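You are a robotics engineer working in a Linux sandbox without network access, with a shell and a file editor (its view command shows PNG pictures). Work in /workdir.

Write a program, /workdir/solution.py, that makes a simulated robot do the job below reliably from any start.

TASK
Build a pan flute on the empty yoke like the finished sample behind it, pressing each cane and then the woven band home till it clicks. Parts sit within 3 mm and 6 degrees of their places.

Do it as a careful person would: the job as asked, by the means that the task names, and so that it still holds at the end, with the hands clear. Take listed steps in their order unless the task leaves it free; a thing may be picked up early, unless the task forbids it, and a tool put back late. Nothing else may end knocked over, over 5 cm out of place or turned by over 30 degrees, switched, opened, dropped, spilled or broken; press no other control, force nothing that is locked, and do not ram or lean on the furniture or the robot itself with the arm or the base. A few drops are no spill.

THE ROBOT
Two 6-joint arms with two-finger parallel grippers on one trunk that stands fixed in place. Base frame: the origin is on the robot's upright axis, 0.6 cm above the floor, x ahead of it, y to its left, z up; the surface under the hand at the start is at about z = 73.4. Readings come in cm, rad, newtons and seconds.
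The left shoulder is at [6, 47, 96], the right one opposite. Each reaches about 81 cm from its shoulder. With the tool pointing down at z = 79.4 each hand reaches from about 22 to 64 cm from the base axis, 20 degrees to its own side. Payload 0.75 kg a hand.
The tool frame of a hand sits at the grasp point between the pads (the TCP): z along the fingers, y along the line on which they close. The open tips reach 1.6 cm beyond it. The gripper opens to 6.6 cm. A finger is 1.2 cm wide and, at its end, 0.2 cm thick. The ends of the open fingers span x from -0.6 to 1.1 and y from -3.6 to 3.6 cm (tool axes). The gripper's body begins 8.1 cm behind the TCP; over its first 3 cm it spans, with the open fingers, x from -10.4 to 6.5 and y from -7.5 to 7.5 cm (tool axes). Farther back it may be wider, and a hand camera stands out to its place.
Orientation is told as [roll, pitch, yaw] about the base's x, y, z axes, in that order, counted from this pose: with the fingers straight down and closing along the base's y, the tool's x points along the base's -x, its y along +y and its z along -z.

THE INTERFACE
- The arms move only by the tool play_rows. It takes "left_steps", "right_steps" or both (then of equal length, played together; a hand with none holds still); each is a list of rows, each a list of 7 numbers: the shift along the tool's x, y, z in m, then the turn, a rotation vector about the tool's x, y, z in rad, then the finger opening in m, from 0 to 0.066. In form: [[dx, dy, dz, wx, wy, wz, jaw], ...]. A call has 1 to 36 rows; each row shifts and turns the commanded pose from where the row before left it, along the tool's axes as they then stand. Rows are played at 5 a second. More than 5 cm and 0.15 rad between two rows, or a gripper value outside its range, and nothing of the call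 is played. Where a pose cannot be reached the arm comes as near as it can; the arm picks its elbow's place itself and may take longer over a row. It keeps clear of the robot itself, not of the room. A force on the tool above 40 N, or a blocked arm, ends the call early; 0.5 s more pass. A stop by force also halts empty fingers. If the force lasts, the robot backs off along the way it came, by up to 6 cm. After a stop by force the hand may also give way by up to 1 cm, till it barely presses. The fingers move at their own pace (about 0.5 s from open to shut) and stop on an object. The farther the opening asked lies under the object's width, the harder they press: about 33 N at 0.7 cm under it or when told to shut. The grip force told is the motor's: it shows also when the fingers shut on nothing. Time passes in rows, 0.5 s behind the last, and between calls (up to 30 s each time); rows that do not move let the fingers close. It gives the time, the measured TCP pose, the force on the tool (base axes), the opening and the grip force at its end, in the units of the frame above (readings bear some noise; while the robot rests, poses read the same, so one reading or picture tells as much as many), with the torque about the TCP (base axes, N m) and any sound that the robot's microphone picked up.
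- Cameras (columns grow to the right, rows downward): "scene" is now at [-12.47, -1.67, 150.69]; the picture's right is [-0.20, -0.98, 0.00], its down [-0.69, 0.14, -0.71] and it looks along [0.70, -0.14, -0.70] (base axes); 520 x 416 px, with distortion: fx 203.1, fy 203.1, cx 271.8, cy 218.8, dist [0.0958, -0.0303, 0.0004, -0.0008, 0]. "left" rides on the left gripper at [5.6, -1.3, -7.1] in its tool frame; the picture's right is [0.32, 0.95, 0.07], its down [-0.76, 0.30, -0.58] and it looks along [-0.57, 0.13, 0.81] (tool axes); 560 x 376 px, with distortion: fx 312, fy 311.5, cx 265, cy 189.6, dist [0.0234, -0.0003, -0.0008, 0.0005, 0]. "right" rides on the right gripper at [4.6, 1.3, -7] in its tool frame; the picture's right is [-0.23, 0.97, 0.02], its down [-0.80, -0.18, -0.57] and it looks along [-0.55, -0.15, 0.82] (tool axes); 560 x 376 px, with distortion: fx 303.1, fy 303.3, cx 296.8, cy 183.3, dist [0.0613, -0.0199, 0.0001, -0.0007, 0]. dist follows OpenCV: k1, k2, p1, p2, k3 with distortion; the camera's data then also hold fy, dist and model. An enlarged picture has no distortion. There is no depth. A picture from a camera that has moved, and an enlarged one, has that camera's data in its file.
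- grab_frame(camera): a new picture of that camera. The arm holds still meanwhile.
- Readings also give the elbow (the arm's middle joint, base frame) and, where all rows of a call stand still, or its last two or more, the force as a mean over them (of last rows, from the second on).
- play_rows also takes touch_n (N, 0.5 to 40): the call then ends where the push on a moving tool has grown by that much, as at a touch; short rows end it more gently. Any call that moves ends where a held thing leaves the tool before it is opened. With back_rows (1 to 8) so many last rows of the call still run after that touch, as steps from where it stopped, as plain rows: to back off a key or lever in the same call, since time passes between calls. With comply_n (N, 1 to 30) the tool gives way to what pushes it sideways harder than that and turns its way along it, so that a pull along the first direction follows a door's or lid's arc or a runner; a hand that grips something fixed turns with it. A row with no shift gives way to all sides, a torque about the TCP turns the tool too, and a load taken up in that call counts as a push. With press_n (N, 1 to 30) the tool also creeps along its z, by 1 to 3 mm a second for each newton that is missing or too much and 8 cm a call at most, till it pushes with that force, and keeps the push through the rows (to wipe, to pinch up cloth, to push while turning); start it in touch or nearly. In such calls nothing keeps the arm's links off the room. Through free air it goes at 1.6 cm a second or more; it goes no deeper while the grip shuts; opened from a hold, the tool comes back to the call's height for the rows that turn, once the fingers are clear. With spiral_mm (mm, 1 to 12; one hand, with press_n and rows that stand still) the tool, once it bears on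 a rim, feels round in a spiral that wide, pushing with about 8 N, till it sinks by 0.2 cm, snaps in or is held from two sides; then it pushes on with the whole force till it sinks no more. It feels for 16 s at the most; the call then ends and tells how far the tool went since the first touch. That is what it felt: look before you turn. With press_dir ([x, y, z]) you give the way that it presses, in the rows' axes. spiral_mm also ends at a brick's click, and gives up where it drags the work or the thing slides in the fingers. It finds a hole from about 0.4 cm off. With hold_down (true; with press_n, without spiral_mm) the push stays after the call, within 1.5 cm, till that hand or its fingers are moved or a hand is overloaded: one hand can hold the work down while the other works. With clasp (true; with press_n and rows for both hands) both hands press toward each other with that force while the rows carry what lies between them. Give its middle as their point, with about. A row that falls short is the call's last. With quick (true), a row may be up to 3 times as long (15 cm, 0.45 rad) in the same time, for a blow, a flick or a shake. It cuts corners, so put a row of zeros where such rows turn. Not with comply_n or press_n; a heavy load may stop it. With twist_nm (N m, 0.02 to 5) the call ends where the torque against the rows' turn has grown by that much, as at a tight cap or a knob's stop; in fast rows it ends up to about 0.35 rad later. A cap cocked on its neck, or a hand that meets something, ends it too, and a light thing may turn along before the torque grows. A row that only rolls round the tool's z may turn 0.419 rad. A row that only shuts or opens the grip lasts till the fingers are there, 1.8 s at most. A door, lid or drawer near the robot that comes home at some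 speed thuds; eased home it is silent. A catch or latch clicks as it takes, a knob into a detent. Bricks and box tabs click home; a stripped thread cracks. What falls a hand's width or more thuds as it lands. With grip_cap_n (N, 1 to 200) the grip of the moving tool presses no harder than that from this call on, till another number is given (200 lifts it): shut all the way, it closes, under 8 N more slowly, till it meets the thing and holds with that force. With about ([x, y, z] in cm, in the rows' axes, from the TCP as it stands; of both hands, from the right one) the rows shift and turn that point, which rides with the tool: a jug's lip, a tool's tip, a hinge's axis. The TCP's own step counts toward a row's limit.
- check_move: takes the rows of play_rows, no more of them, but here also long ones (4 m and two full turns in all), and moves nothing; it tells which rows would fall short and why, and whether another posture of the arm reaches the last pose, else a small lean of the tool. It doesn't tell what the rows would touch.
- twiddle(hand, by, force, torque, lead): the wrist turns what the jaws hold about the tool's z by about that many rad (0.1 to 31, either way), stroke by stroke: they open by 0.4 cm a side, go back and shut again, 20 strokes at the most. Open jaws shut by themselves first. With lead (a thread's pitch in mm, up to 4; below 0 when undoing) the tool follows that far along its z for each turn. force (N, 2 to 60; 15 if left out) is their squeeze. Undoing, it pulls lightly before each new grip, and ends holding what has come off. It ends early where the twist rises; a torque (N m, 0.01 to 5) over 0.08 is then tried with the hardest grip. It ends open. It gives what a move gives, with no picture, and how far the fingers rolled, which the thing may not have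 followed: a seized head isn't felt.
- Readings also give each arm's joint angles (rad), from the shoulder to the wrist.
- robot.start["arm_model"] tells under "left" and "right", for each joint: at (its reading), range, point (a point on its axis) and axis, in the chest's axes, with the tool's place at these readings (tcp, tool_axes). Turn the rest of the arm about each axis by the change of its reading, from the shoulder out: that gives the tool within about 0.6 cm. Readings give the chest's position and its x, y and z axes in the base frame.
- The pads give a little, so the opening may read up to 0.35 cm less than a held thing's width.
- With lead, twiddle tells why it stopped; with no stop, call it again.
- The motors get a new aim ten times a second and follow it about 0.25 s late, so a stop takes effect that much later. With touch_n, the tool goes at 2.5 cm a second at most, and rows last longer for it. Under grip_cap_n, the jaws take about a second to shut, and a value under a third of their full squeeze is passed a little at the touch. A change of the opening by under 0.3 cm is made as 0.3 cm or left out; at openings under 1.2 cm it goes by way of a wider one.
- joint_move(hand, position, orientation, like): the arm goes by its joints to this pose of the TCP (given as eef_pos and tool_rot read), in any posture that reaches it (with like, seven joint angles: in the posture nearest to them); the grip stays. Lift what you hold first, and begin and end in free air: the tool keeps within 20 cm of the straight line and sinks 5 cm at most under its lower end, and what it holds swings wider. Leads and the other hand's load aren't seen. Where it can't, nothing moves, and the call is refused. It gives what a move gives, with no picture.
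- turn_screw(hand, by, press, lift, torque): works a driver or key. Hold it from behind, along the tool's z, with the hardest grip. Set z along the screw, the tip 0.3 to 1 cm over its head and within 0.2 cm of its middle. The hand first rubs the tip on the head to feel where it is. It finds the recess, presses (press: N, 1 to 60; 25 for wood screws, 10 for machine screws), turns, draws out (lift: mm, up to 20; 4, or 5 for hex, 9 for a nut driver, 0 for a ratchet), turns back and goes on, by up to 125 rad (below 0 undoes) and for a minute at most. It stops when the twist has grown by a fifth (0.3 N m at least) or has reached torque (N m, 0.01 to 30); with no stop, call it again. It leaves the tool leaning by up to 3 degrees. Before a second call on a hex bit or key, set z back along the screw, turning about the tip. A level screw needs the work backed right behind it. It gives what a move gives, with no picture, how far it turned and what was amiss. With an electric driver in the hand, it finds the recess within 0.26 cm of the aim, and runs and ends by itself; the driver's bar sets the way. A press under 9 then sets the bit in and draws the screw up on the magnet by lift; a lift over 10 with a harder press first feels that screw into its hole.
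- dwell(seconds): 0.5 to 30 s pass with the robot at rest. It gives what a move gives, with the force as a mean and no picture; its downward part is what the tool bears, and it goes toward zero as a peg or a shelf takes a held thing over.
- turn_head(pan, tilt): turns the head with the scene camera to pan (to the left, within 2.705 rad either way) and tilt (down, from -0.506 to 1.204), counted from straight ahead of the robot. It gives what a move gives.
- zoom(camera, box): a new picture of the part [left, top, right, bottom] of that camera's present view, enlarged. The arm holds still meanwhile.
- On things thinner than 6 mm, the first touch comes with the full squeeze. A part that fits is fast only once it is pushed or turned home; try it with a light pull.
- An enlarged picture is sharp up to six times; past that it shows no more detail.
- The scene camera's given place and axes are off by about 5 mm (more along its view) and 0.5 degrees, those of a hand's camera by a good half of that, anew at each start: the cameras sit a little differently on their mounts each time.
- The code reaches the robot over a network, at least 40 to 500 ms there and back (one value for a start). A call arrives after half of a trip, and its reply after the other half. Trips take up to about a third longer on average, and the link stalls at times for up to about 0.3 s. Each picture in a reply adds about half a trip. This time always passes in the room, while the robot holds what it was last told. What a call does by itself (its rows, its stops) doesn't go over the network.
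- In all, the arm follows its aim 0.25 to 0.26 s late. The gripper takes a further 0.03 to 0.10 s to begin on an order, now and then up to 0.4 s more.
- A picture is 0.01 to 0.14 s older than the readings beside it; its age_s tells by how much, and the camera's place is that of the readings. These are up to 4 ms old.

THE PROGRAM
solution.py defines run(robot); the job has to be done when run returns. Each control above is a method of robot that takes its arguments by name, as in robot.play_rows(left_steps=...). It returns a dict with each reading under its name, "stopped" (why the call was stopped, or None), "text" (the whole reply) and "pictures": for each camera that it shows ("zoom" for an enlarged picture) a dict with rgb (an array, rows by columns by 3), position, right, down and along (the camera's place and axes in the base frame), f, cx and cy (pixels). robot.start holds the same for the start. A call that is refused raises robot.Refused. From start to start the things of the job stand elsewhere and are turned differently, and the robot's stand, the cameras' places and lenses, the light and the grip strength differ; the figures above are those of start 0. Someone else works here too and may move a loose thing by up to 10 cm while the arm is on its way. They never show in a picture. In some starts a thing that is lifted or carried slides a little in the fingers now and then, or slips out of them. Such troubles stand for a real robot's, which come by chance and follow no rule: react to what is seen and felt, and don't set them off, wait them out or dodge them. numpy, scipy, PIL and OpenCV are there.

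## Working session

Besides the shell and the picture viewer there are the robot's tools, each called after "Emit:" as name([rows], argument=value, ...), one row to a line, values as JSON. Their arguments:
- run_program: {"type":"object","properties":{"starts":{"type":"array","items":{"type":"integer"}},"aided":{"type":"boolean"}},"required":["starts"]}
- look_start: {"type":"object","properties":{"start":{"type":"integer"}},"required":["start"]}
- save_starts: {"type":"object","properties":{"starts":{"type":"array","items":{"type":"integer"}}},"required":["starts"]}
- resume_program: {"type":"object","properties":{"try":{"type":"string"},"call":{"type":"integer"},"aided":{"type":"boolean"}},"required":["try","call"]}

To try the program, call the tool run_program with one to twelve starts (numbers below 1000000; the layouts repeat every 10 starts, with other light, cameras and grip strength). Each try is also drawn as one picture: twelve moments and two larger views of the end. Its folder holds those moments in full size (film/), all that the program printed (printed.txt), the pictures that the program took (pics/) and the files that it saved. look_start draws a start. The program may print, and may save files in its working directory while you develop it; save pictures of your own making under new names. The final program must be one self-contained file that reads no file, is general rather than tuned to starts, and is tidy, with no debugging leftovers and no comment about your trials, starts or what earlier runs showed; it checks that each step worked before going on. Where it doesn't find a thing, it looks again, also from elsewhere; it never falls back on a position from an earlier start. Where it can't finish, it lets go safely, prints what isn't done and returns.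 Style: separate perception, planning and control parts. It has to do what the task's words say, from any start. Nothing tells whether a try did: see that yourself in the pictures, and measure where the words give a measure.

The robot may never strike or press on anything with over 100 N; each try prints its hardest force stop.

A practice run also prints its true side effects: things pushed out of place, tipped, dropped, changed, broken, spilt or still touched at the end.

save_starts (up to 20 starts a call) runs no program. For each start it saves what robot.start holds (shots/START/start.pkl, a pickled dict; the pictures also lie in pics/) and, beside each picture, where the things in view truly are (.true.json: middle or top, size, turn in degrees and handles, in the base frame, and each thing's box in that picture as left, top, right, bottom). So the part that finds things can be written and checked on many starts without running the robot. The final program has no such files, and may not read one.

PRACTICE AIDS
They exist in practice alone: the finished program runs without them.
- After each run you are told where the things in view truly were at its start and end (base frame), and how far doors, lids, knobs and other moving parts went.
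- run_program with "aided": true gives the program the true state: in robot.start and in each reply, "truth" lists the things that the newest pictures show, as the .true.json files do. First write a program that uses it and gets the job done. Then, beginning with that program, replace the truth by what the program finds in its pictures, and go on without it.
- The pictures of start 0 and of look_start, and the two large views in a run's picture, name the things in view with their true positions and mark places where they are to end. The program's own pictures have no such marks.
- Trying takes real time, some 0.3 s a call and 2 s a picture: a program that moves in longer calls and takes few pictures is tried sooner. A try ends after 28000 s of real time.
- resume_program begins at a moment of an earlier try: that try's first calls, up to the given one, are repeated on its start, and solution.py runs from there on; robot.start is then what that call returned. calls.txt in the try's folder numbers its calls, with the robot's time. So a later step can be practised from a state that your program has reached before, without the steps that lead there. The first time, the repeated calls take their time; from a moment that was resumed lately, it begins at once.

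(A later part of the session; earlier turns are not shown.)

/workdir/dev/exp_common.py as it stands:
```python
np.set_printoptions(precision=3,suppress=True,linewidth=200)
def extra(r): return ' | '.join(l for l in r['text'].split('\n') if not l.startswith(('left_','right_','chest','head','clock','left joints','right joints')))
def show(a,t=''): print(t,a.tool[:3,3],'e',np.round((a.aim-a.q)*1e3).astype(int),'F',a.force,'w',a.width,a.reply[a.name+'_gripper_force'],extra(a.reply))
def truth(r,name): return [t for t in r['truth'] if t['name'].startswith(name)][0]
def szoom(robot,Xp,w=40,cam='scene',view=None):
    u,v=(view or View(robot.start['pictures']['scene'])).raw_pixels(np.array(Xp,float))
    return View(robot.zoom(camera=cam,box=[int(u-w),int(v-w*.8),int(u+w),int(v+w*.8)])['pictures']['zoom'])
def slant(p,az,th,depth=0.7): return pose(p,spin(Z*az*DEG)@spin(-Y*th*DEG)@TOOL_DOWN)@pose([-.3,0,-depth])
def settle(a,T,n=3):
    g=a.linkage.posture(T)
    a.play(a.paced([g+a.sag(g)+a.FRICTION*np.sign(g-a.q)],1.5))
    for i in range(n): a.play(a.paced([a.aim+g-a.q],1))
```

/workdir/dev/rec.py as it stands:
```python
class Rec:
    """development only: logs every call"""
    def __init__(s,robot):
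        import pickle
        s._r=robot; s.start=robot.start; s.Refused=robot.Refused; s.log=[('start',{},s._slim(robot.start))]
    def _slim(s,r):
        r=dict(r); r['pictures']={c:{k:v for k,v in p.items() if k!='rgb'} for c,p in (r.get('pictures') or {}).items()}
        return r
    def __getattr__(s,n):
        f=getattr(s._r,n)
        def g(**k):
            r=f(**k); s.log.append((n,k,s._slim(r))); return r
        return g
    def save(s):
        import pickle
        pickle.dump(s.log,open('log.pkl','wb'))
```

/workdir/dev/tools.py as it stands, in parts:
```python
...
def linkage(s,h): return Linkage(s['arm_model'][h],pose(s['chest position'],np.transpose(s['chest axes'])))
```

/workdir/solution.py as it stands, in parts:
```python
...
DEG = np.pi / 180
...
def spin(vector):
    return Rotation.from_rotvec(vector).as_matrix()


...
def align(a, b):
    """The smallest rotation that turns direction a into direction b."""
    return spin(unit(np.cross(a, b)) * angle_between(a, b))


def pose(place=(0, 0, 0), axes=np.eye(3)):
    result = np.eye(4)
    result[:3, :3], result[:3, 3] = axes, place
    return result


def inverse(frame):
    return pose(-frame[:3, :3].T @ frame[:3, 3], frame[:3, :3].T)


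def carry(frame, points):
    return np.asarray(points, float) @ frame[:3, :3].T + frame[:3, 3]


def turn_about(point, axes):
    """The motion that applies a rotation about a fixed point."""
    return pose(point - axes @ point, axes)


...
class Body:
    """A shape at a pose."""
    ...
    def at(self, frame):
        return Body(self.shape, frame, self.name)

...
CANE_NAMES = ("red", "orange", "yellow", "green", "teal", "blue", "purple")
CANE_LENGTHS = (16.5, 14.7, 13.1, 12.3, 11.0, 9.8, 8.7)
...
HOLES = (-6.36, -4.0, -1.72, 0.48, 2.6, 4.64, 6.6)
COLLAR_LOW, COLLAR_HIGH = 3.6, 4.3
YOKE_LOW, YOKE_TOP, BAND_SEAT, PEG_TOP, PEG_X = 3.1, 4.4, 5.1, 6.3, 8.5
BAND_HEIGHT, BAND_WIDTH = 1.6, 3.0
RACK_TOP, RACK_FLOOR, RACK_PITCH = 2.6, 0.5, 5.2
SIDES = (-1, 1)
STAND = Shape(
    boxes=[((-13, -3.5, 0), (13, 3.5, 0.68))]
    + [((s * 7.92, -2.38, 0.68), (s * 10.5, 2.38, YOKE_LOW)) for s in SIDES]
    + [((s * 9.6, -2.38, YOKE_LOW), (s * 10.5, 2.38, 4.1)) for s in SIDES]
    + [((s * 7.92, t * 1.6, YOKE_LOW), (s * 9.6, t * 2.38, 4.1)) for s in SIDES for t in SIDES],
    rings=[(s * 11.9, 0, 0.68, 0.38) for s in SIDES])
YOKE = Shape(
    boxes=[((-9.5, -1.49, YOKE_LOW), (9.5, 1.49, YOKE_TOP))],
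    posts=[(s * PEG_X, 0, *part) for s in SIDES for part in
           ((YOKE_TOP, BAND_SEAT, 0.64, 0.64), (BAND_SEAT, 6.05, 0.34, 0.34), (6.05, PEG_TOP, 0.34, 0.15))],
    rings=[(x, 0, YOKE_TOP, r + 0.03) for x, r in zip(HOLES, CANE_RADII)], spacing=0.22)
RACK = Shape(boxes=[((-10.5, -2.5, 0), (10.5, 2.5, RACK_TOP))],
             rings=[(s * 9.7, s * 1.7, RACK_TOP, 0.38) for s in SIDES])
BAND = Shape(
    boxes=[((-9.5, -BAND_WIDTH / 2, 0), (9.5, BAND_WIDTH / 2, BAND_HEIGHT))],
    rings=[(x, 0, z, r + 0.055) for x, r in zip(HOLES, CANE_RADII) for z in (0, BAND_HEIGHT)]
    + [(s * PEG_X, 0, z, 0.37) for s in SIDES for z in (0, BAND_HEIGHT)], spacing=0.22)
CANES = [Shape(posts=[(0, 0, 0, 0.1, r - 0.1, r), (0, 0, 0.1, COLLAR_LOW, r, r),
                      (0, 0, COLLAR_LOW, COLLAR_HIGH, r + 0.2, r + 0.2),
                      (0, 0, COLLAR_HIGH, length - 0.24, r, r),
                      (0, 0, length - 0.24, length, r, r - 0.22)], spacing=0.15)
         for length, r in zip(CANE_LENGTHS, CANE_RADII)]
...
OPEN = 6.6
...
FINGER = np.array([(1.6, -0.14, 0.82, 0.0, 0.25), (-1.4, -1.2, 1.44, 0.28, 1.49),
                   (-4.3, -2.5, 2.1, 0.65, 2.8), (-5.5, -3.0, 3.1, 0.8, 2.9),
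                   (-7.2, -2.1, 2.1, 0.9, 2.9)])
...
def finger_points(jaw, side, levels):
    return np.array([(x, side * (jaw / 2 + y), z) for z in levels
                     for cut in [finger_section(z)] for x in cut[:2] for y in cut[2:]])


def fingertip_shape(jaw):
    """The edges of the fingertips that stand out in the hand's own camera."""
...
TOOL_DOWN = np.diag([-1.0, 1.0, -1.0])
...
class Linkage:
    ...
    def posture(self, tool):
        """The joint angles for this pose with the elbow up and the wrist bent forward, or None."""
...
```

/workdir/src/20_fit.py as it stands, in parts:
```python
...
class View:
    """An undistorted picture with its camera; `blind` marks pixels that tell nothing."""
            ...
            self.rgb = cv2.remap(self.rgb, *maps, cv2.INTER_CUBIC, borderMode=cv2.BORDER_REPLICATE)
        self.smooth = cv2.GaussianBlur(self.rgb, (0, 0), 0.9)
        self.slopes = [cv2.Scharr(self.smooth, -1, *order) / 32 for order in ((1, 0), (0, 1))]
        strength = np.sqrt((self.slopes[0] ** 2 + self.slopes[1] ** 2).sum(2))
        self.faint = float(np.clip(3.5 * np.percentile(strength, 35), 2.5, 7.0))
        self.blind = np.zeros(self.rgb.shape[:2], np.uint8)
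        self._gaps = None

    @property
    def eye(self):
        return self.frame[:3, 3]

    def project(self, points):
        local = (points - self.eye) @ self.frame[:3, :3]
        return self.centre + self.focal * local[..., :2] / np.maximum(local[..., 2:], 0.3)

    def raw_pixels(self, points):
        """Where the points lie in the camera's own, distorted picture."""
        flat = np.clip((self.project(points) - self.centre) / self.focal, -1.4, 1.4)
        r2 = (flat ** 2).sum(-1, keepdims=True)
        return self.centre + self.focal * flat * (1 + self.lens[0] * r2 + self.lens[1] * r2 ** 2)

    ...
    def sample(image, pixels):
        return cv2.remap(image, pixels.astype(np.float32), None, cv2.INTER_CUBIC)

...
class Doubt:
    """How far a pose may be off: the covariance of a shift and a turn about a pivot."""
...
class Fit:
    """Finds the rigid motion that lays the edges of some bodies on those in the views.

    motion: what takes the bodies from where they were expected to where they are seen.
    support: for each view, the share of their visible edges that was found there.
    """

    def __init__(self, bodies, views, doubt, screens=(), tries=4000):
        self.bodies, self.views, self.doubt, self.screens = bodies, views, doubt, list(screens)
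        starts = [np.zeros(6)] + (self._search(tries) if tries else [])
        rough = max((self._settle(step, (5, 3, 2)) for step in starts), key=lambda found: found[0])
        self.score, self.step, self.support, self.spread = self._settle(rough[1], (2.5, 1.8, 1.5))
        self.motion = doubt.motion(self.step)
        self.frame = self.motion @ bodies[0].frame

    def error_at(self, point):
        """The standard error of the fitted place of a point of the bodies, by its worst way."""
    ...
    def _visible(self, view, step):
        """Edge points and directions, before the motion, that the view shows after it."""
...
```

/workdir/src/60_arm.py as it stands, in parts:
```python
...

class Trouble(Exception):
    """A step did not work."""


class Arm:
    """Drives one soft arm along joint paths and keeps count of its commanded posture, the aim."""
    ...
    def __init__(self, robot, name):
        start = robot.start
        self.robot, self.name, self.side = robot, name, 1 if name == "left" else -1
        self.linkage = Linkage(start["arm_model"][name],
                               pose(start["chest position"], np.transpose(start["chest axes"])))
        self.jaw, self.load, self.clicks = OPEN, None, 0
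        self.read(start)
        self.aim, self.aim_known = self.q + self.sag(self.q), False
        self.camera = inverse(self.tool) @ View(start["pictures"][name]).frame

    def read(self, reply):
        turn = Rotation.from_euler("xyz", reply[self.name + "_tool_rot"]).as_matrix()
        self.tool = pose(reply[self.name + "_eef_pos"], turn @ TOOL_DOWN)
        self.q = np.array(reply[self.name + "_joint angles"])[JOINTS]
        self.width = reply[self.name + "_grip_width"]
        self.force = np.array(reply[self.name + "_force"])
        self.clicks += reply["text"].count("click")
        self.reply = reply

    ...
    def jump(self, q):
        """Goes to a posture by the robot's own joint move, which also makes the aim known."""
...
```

View /workdir/dev/m.png

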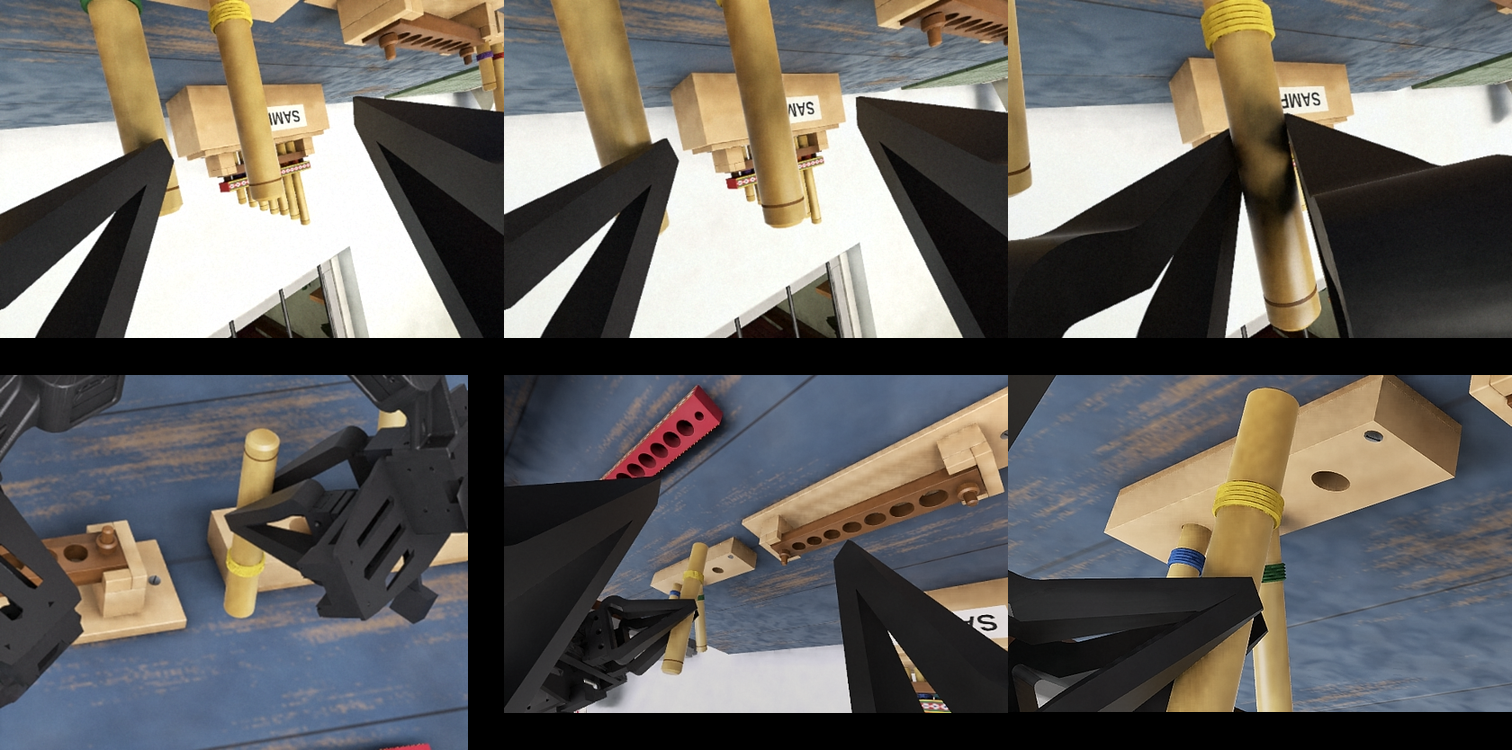

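```bash
cd /workdir
cat > src/30_see.py <<'EOF'
# ======================================================================================
# Perception: finding the things
# ======================================================================================

TABLE_ABOUT = 73.4
WORK_AREA = ((18.0, -66.0), (78.0, 66.0))
CELL = 0.5


class Trouble(Exception):
    """A step did not work."""


class Bench:
    """What is known about the things on the table."""

    def __init__(self):
        self.table = TABLE_ABOUT
        self.stand, self.yoke, self.racks = None, None, []
        self.canes = [Body(shape, None, name + " cane") for shape, name in zip(CANES, CANE_NAMES)]
        self.band = Body(BAND, None, "band")
        self.seated = []

    def things(self, but=()):
        return [body for body in (self.stand, self.yoke, *self.racks, *self.canes, self.band)
                if body is not None and body.frame is not None and body not in but]

    def seat(self, part):
        """The pose of a cane or of the band on the finished flute."""
        if part is self.band:
            return self.yoke.frame @ pose(BAND_SEAT * Z)
        return self.yoke.frame @ pose((HOLES[self.canes.index(part)], 0, YOKE_TOP - COLLAR_LOW))


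def corners(frame, low, high):
    return carry(frame, list(itertools.product(*zip(low, high))))


def extent(body):
    return carry(body.frame, np.vstack(body.shape.edges)[:, :3])


def upright(frame):
    """A cane's pose without any spin about its own axis."""
    return pose(frame[:3, 3], align(Z, frame[:3, 2]))


class Eyes:
    """Takes pictures and keeps the bench up to date. The head camera sets the frame."""

    def __init__(self, robot, bench):
        self.robot, self.bench = robot, bench
        self.whole = {name: View(picture) for name, picture in robot.start["pictures"].items()}
        self.head_error = np.eye(4)

    def _zoom(self, camera, points, margin):
        whole = self.whole[camera]
        padded = np.vstack([points + margin * axis for axis in (X, Y, Z, -X, -Y, -Z)])
        pixels = np.clip(whole.raw_pixels(padded), 0, whole.size)
        half = whole.size * np.clip((np.ptp(pixels, axis=0) / whole.size).max(), 1 / 6, 0.94) / 2
        middle = np.clip((pixels.min(0) + pixels.max(0)) / 2, half, whole.size - half)
        box = np.rint(np.r_[middle - half, middle + half]).astype(int).tolist()
        view = View(self.robot.zoom(camera=camera, box=box)["pictures"]["zoom"])
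        view.frame = whole.frame
        return view

    def from_head(self, points, margin=2.0):
        return self._zoom("scene", points, margin)

    def from_hand(self, arm, points=None, margin=1.0):
        """A picture from a hand's camera, all of it or round the points, with its fingers masked."""
        self.whole[arm.name].frame = arm.hand @ arm.camera
        if points is None:
            view = View(self.robot.grab_frame(camera=arm.name)["pictures"][arm.name])
            view.frame = arm.hand @ arm.camera
        else:
            view = self._zoom(arm.name, points, margin)
        for side in SIDES:
            for levels in itertools.pairwise(FINGER[:4, 0]):
                outline = view.project(carry(arm.hand, finger_points(arm.width, side, levels)))
                cv2.fillConvexPoly(view.blind, cv2.convexHull(np.int32(outline)), 1)
        view.blind = cv2.dilate(view.blind, np.ones((9, 9), np.uint8))
        return view

    def mount_camera(self, arm):
        """Corrects the camera's place on the hand by where it sees the open fingertips."""
        view = self.from_hand(arm)
        view.blind[:] = 0
        fit = Fit([Body(fingertip_shape(arm.width), arm.hand)], [view], Doubt(view.eye, 0.25, 0.3 * DEG))
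        if fit.support[0] > 0.65:
            arm.camera = inverse(fit.frame) @ view.frame
        return fit.support[0] > 0.65

    def plan_view(self, height):
        """The work area from above, on a level that high over the table, as log colours."""
        (x0, y0), (x1, y1) = WORK_AREA
        grid = np.stack(np.meshgrid(np.arange(x0, x1, CELL), np.arange(y0, y1, CELL),
                                    [self.bench.table + height], indexing="ij"), -1)[:, :, 0]
        view = self.from_head(grid[::10, ::10].reshape(-1, 3))
        return np.log(np.maximum(view.sample(view.smooth, view.project(grid)), 0) + 10)

    def bars(self, mask, length, width, count):
        """Level poses on the table of the bars of that size that fill the mask best."""
        reach = np.arange(-round(length / 2 / CELL) - 4, round(length / 2 / CELL) + 5) * CELL
        offsets = np.stack(np.meshgrid(reach, reach, indexing="ij"), -1)
        yaws, fills = np.arange(0, np.pi, 3 * DEG), []
        for yaw in yaws:
            beyond = (np.abs(offsets @ spin(yaw * Z)[:2, :2]) - (length / 2, width / 2)).max(-1)
            inside, rim = np.clip(0.5 - beyond / CELL, 0, 1), (beyond > 0.5) & (beyond < 2)
            fills.append(cv2.filter2D(np.float32(mask), -1, inside / inside.sum() - 0.5 * rim / rim.sum()))
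        fill, found = np.max(fills, axis=0), []
        places = np.moveaxis(np.indices(mask.shape), 0, -1) * CELL + WORK_AREA[0]
        while len(found) < count and fill.max() > 0.3:
            cell = np.unravel_index(fill.argmax(), fill.shape)
            axes = spin(yaws[np.argmax([one[cell] for one in fills])] * Z)
            found.append(pose((*places[cell], self.bench.table), axes))
            fill[(np.abs((places - places[cell]) @ axes[:2, :2]) < (0.9 * length, 2 * width)).all(-1)] = 0
        return found

    @staticmethod
    def warm(colours):
        """Where a plan view is much warmer in colour than the table."""
        warmth = colours[..., 0] - colours[..., 2]
        return warmth - np.median(warmth) > 0.5 * (np.percentile(warmth, 98.5) - np.median(warmth))

    def find_fixtures(self):
        """Finds the yoke on its stand and the two racks, and levels the head camera by them."""
        bench, stands, racks = self.bench, [], []
        for guess in self.bars(self.warm(self.plan_view(1.5)), 22, 7, 7):
            view = self.from_head(corners(guess, (-14, -4, 0), (14, 4, 12)), 3.0)
            doubt = Doubt(guess[:3, 3], (1.5, 0.8, 0.1), (0, 0, 3 * DEG), guess[:3, :3]) \
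                + Doubt(guess[:3, 3], (0, 0, 1.5), 0.5 * DEG, align(Z, view.eye - guess[:3, 3]))
            rack = Fit([Body(RACK, guess)], [view], doubt, tries=8000)
            stand = Fit([Body(STAND, guess), Body(YOKE, guess)], [view], doubt, tries=8000)
            flipped = guess @ pose(axes=spin(np.pi * Z))
            other = Fit([Body(STAND, flipped), Body(YOKE, flipped)], [view], doubt, tries=8000)
            best = max(rack, stand, other, key=lambda fit: fit.score)
            if best.support[0] > 0.55:
                (racks if best is rack else stands).append((best, view))
            if stands and len(racks) == 2:
                break
        else:
            raise Trouble("the yoke and its two racks were not found")
        fit, view = stands[0]
        level = turn_about(view.eye, align(fit.frame[:3, 2], Z))
        self.whole["scene"].frame = level @ view.frame
        bench.stand, bench.yoke = Body(STAND, level @ fit.frame), Body(YOKE, level @ fit.frame)
        bench.table, bench.racks = bench.stand.frame[2, 3], []
        for fit, view in racks:
            view.frame, frame = level @ view.frame, level @ fit.frame
            sight = frame[:3, 3] - view.eye
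            frame = pose(view.eye + sight * (bench.table - view.eye[2]) / sight[2],
                         align(frame[:3, 2], Z) @ frame[:3, :3])
            doubt = Doubt(frame[:3, 3], (0.2, 0.2, 0.05), (0.1 * DEG, 0.1 * DEG, DEG))
            bench.racks.append(Body(RACK, Fit([Body(RACK, frame)], [view], doubt, tries=0).frame))

    def find_racked(self, canes):
        """Tells by their lengths which of these canes stands in which rack hole."""
        fits = []
        for rack in self.bench.racks:
            view = self.from_head(corners(rack.frame, (-10, -2, 0), (10, 2, 17.5)))
            for offset in np.arange(-3, 4) * RACK_PITCH / 2:
                foot = carry(rack.frame, (offset, 0, RACK_FLOOR))
                doubt = Doubt(foot, (0.1, 0.1, 0.03), (0.6 * DEG, 0.6 * DEG, 0))
                fits.append([Fit([cane.at(pose(foot))], [view], doubt, [rack], tries=0) for cane in canes])
        merits = np.array([[(fit.support[0] - 0.45) * fit.counts[0] for fit in row] for row in fits])
        for hole, k in zip(*linear_sum_assignment(-np.maximum(merits, 0))):
            canes[k].frame = fits[hole][k].frame if fits[hole][k].support[0] > 0.55 else None

    def find_band(self):
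        """Finds the band lying on the table, and which way round it is."""
        band, colours = self.bench.band, self.plan_view(BAND_HEIGHT)
        redness = colours[..., 0] - 1.5 * colours[..., 1] + 0.5 * colours[..., 2]
        redness -= np.median(redness)
        band.frame = None
        for guess in self.bars(redness > 0.5 * np.percentile(redness, 99.8), 19, 3, 3):
            view = self.from_head(extent(band.at(guess)), 3.0)
            doubt = Doubt(guess[:3, 3], (0.7, 0.7, 0.08), (0.2 * DEG, 0.2 * DEG, 3 * DEG))
            fit = max((Fit([band.at(guess @ pose(axes=spin(turn * Z)))], [view], doubt)
                       for turn in (0, np.pi)), key=lambda fit: fit.score)
            if fit.support[0] > 0.6:
                band.frame = fit.frame
                return
        raise Trouble("the band was not found")


EOF
python3 - <<'EOF'
s=open('src/20_fit.py').read()
s=s.replace("""        self.frame = self.motion @ bodies[0].frame
""","""        self.frame = self.motion @ bodies[0].frame
        self.counts = [len(self._visible(view, self.step)[0]) for view in views]
""").replace("""    support: for each view, the share of their visible edges that was found there.
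""","""    counts, support: for each view, how many edge points show and what share was found.
""")
open('src/20_fit.py','w').write(s)
s=open('src/60_arm.py').read()
s=s.replace('''class Trouble(Exception):
    """A step did not work."""


''','')
s=s.replace("        self.jaw, self.load, self.clicks = OPEN, None, 0\n","        self.jaw, self.load, self.held, self.clicks = OPEN, None, None, 0\n        self.error = np.eye(4)\n")
s=s.replace("    def read(self, reply):","    @property\n    def hand(self):\n        \"\"\"The tool's pose as read, corrected by what was last seen.\"\"\"\n        return self.tool @ self.error\n\n    def read(self, reply):")
open('src/60_arm.py','w').write(s)
EOF
cat src/*.py dev/rec.py dev/exp_common.py - > solution.py <<'EOF'
_F=Fit.__init__
def _init(s,*a,**k):
    _F(s,*a,**k)
    if k.get('tries',1): print('  fit',len(s.bodies),s.frame[:3,3].round(1),np.round(s.support,2),round(s.score,2),file=LOGF)
Fit.__init__=_init
LOGF=open('fits.txt','w')
def run(robot):
    robot=Rec(robot);b=Bench();eyes=Eyes(robot,b)
    arms=[Arm(robot,h) for h in ('left','right')]
    for a in arms: a.jump(a.linkage.posture(pose([36,47*a.side,104],TOOL_DOWN)))
    robot.grab_frame(camera='scene');T=robot.log[-1][2]
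    try:
        eyes.find_fixtures();eyes.find_racked(b.canes);eyes.find_band()
        yaw=lambda f:round(np.arctan2(f[1,0],f[0,0])/DEG,1)
        off=carry(b.yoke.frame,4.7*Z)-truth(T,'flute')['centre']
        print(off.round(1),yaw(b.yoke.frame),yaw(b.band.frame),[None if c.frame is None else float(np.linalg.norm(carry(c.frame,Z*L/2)-truth(T,c.name[:3])['centre']-off).round(1)) for c,L in zip(b.canes,CANE_LENGTHS)])
    except Trouble as e: print(e)
    robot.save();LOGF.close()
EOF
```

```text
(no output)
```

Emit:
run_program(starts=[7,8,9,25], aided=true)

```text
start 7: the program ran to its end; ended at 11 s after 12 calls; force stops 0; side effects: none; picture: runs/008_start7/film.png
truly, at the start (base frame, cm): red-banded cane middle [54.0, 7.9, 83.4], turned -88.0 degrees; orange-banded cane middle [55.4, -38.3, 82.5], turned -88.0 degrees; yellow-banded cane middle [54.1, 2.7, 81.7], turned -88.0 degrees; green-banded cane middle [55.8, -48.7, 81.3], turned -88.0 degrees; teal-banded cane middle [53.8, 13.1, 80.6], turned -88.0 degrees; blue-banded cane middle [55.6, -43.5, 80.0], turned -88.0 degrees; purple-banded cane middle [53.6, 18.3, 79.5], turned -88.0 degrees; woven band middle [45.4, -26.0, 75.4], turned -88.0 degrees; flute yoke middle [53.7, -16.5, 79.3], turned -88.0 degrees
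truly, at the end (base frame, cm): red-banded cane middle [54.0, 7.9, 83.4], turned -88.0 degrees; orange-banded cane middle [55.4, -38.3, 82.5], turned -88.0 degrees; yellow-banded cane middle [54.1, 2.7, 81.7], turned -88.0 degrees; green-banded cane middle [55.8, -48.7, 81.3], turned -88.0 degrees; teal-banded cane middle [53.8, 13.1, 80.6], turned -88.0 degrees; blue-banded cane middle [55.6, -43.5, 80.0], turned -88.0 degrees; purple-banded cane middle [53.6, 18.3, 79.5], turned -88.0 degrees; woven band middle [45.4, -26.0, 75.4], turned -88.0 degrees; flute yoke middle [53.7, -16.5, 79.3], turned -88.0 degrees
[-0.2  0.1  0.1] -88.4 -88.3 [0.1, 0.1, 0.1, 0.2, 0.1, 0.1, 0.1]

start 8: the program crashed; ended at 12 s after 11 calls; force stops 0; side effects: none; picture: runs/008_start8/film.png
truly, at the start (base frame, cm): red-banded cane middle [57.0, -29.5, 82.3], turned -85.0 degrees; orange-banded cane middle [51.4, 32.1, 81.4], turned -85.0 degrees; yellow-banded cane middle [51.9, 26.9, 80.6], turned -85.0 degrees; green-banded cane middle [56.6, -24.3, 80.2], turned -85.0 degrees; teal-banded cane middle [52.4, 21.7, 79.5], turned -85.0 degrees; blue-banded cane middle [57.5, -34.7, 78.9], turned -85.0 degrees; purple-banded cane middle [52.9, 16.5, 78.4], turned -85.0 degrees; woven band middle [41.5, -13.3, 74.3], turned -110.0 degrees; flute yoke middle [53.6, -2.7, 78.2], turned -85.0 degrees
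truly, at the end (base frame, cm): red-banded cane middle [57.0, -29.5, 82.3], turned -85.0 degrees; orange-banded cane middle [51.4, 32.1, 81.4], turned -85.0 degrees; yellow-banded cane middle [51.9, 26.9, 80.6], turned -85.0 degrees; green-banded cane middle [56.6, -24.3, 80.2], turned -85.0 degrees; teal-banded cane middle [52.4, 21.7, 79.5], turned -85.0 degrees; blue-banded cane middle [57.5, -34.7, 78.9], turned -85.0 degrees; purple-banded cane middle [52.9, 16.5, 78.4], turned -85.0 degrees; woven band middle [41.5, -13.3, 74.3], turned -110.0 degrees
Traceback (most recent call last):
  File "solution.py", line 840, in run
    off=carry(b.yoke.frame,4.7*Z)-truth(T,'flute')['centre']
                                  ~~~~~^^^^^^^^^^^
  File "solution.py", line 817, in truth
    def truth(r,name): return [t for t in r['truth'] if t['name'].startswith(name)][0]
                              ~~~~~~~~~~~~~~~~~~~~~~~~~~~~~~~~~~~~~~~~~~~~~~~~~~~~~^^^
IndexError: list index out of range

start 9: the program crashed; ended at 12 s after 11 calls; force stops 0; side effects: none; picture: runs/008_start9/film.png
truly, at the start (base frame, cm): red-banded cane middle [60.4, -27.7, 82.7], turned -87.0 degrees; orange-banded cane middle [57.4, 23.7, 81.8], turned -87.0 degrees; yellow-banded cane middle [60.7, -32.8, 81.0], turned -87.0 degrees; green-banded cane middle [56.8, 34.0, 80.6], turned -87.0 degrees; teal-banded cane middle [57.1, 28.8, 80.0], turned -87.0 degrees; blue-banded cane middle [57.7, 18.5, 79.4], turned -87.0 degrees; purple-banded cane middle [60.1, -22.5, 78.8], turned -87.0 degrees; woven band middle [49.6, -25.1, 74.8], turned -88.0 degrees
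truly, at the end (base frame, cm): red-banded cane middle [60.4, -27.7, 82.7], turned -87.0 degrees; orange-banded cane middle [57.4, 23.7, 81.8], turned -87.0 degrees; yellow-banded cane middle [60.7, -32.8, 81.0], turned -87.0 degrees; green-banded cane middle [56.8, 34.0, 80.6], turned -87.0 degrees; teal-banded cane middle [57.1, 28.8, 80.0], turned -87.0 degrees; blue-banded cane middle [57.7, 18.5, 79.4], turned -87.0 degrees; purple-banded cane middle [60.1, -22.5, 78.8], turned -87.0 degrees; woven band middle [49.6, -25.1, 74.8], turned -88.0 degrees
Traceback (most recent call last):
  File "solution.py", line 840, in run
    off=carry(b.yoke.frame,4.7*Z)-truth(T,'flute')['centre']
                                  ~~~~~^^^^^^^^^^^
  File "solution.py", line 817, in truth
    def truth(r,name): return [t for t in r['truth'] if t['name'].startswith(name)][0]
                              ~~~~~~~~~~~~~~~~~~~~~~~~~~~~~~~~~~~~~~~~~~~~~~~~~~~~~^^^
IndexError: list index out of range

start 25: the program crashed; ended at 19 s after 13 calls; force stops 0; side effects: none; picture: runs/008_start25/film.png
truly, at the start (base frame, cm): red-banded cane middle [61.5, 30.1, 82.2], turned -90.0 degrees; orange-banded cane middle [61.5, 40.5, 81.3], turned -90.0 degrees; yellow-banded cane middle [61.5, 35.3, 80.5], turned -90.0 degrees; green-banded cane middle [61.5, 45.7, 80.1], turned -90.0 degrees; teal-banded cane middle [61.7, -16.1, 79.5], turned -90.0 degrees; blue-banded cane middle [61.7, -10.9, 78.9], turned -90.0 degrees; purple-banded cane middle [61.7, -21.3, 78.3], turned -90.0 degrees; woven band middle [39.3, -3.1, 74.3], turned -131.0 degrees
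truly, at the end (base frame, cm): red-banded cane middle [61.5, 30.1, 82.2], turned -90.0 degrees; orange-banded cane middle [61.5, 40.5, 81.3], turned -90.0 degrees; yellow-banded cane middle [61.5, 35.3, 80.5], turned -90.0 degrees; green-banded cane middle [61.5, 45.7, 80.1], turned -90.0 degrees; teal-banded cane middle [61.7, -16.1, 79.5], turned -90.0 degrees; blue-banded cane middle [61.7, -10.9, 78.9], turned -90.0 degrees; purple-banded cane middle [61.7, -21.3, 78.3], turned -90.0 degrees; woven band middle [39.3, -3.1, 74.3], turned -131.0 degrees
Traceback (most recent call last):
  File "solution.py", line 840, in run
    off=carry(b.yoke.frame,4.7*Z)-truth(T,'flute')['centre']
                                  ~~~~~^^^^^^^^^^^
  File "solution.py", line 817, in truth
    def truth(r,name): return [t for t in r['truth'] if t['name'].startswith(name)][0]
                              ~~~~~~~~~~~~~~~~~~~~~~~~~~~~~~~~~~~~~~~~~~~~~~~~~~~~~^^^
IndexError: list index out of range
```

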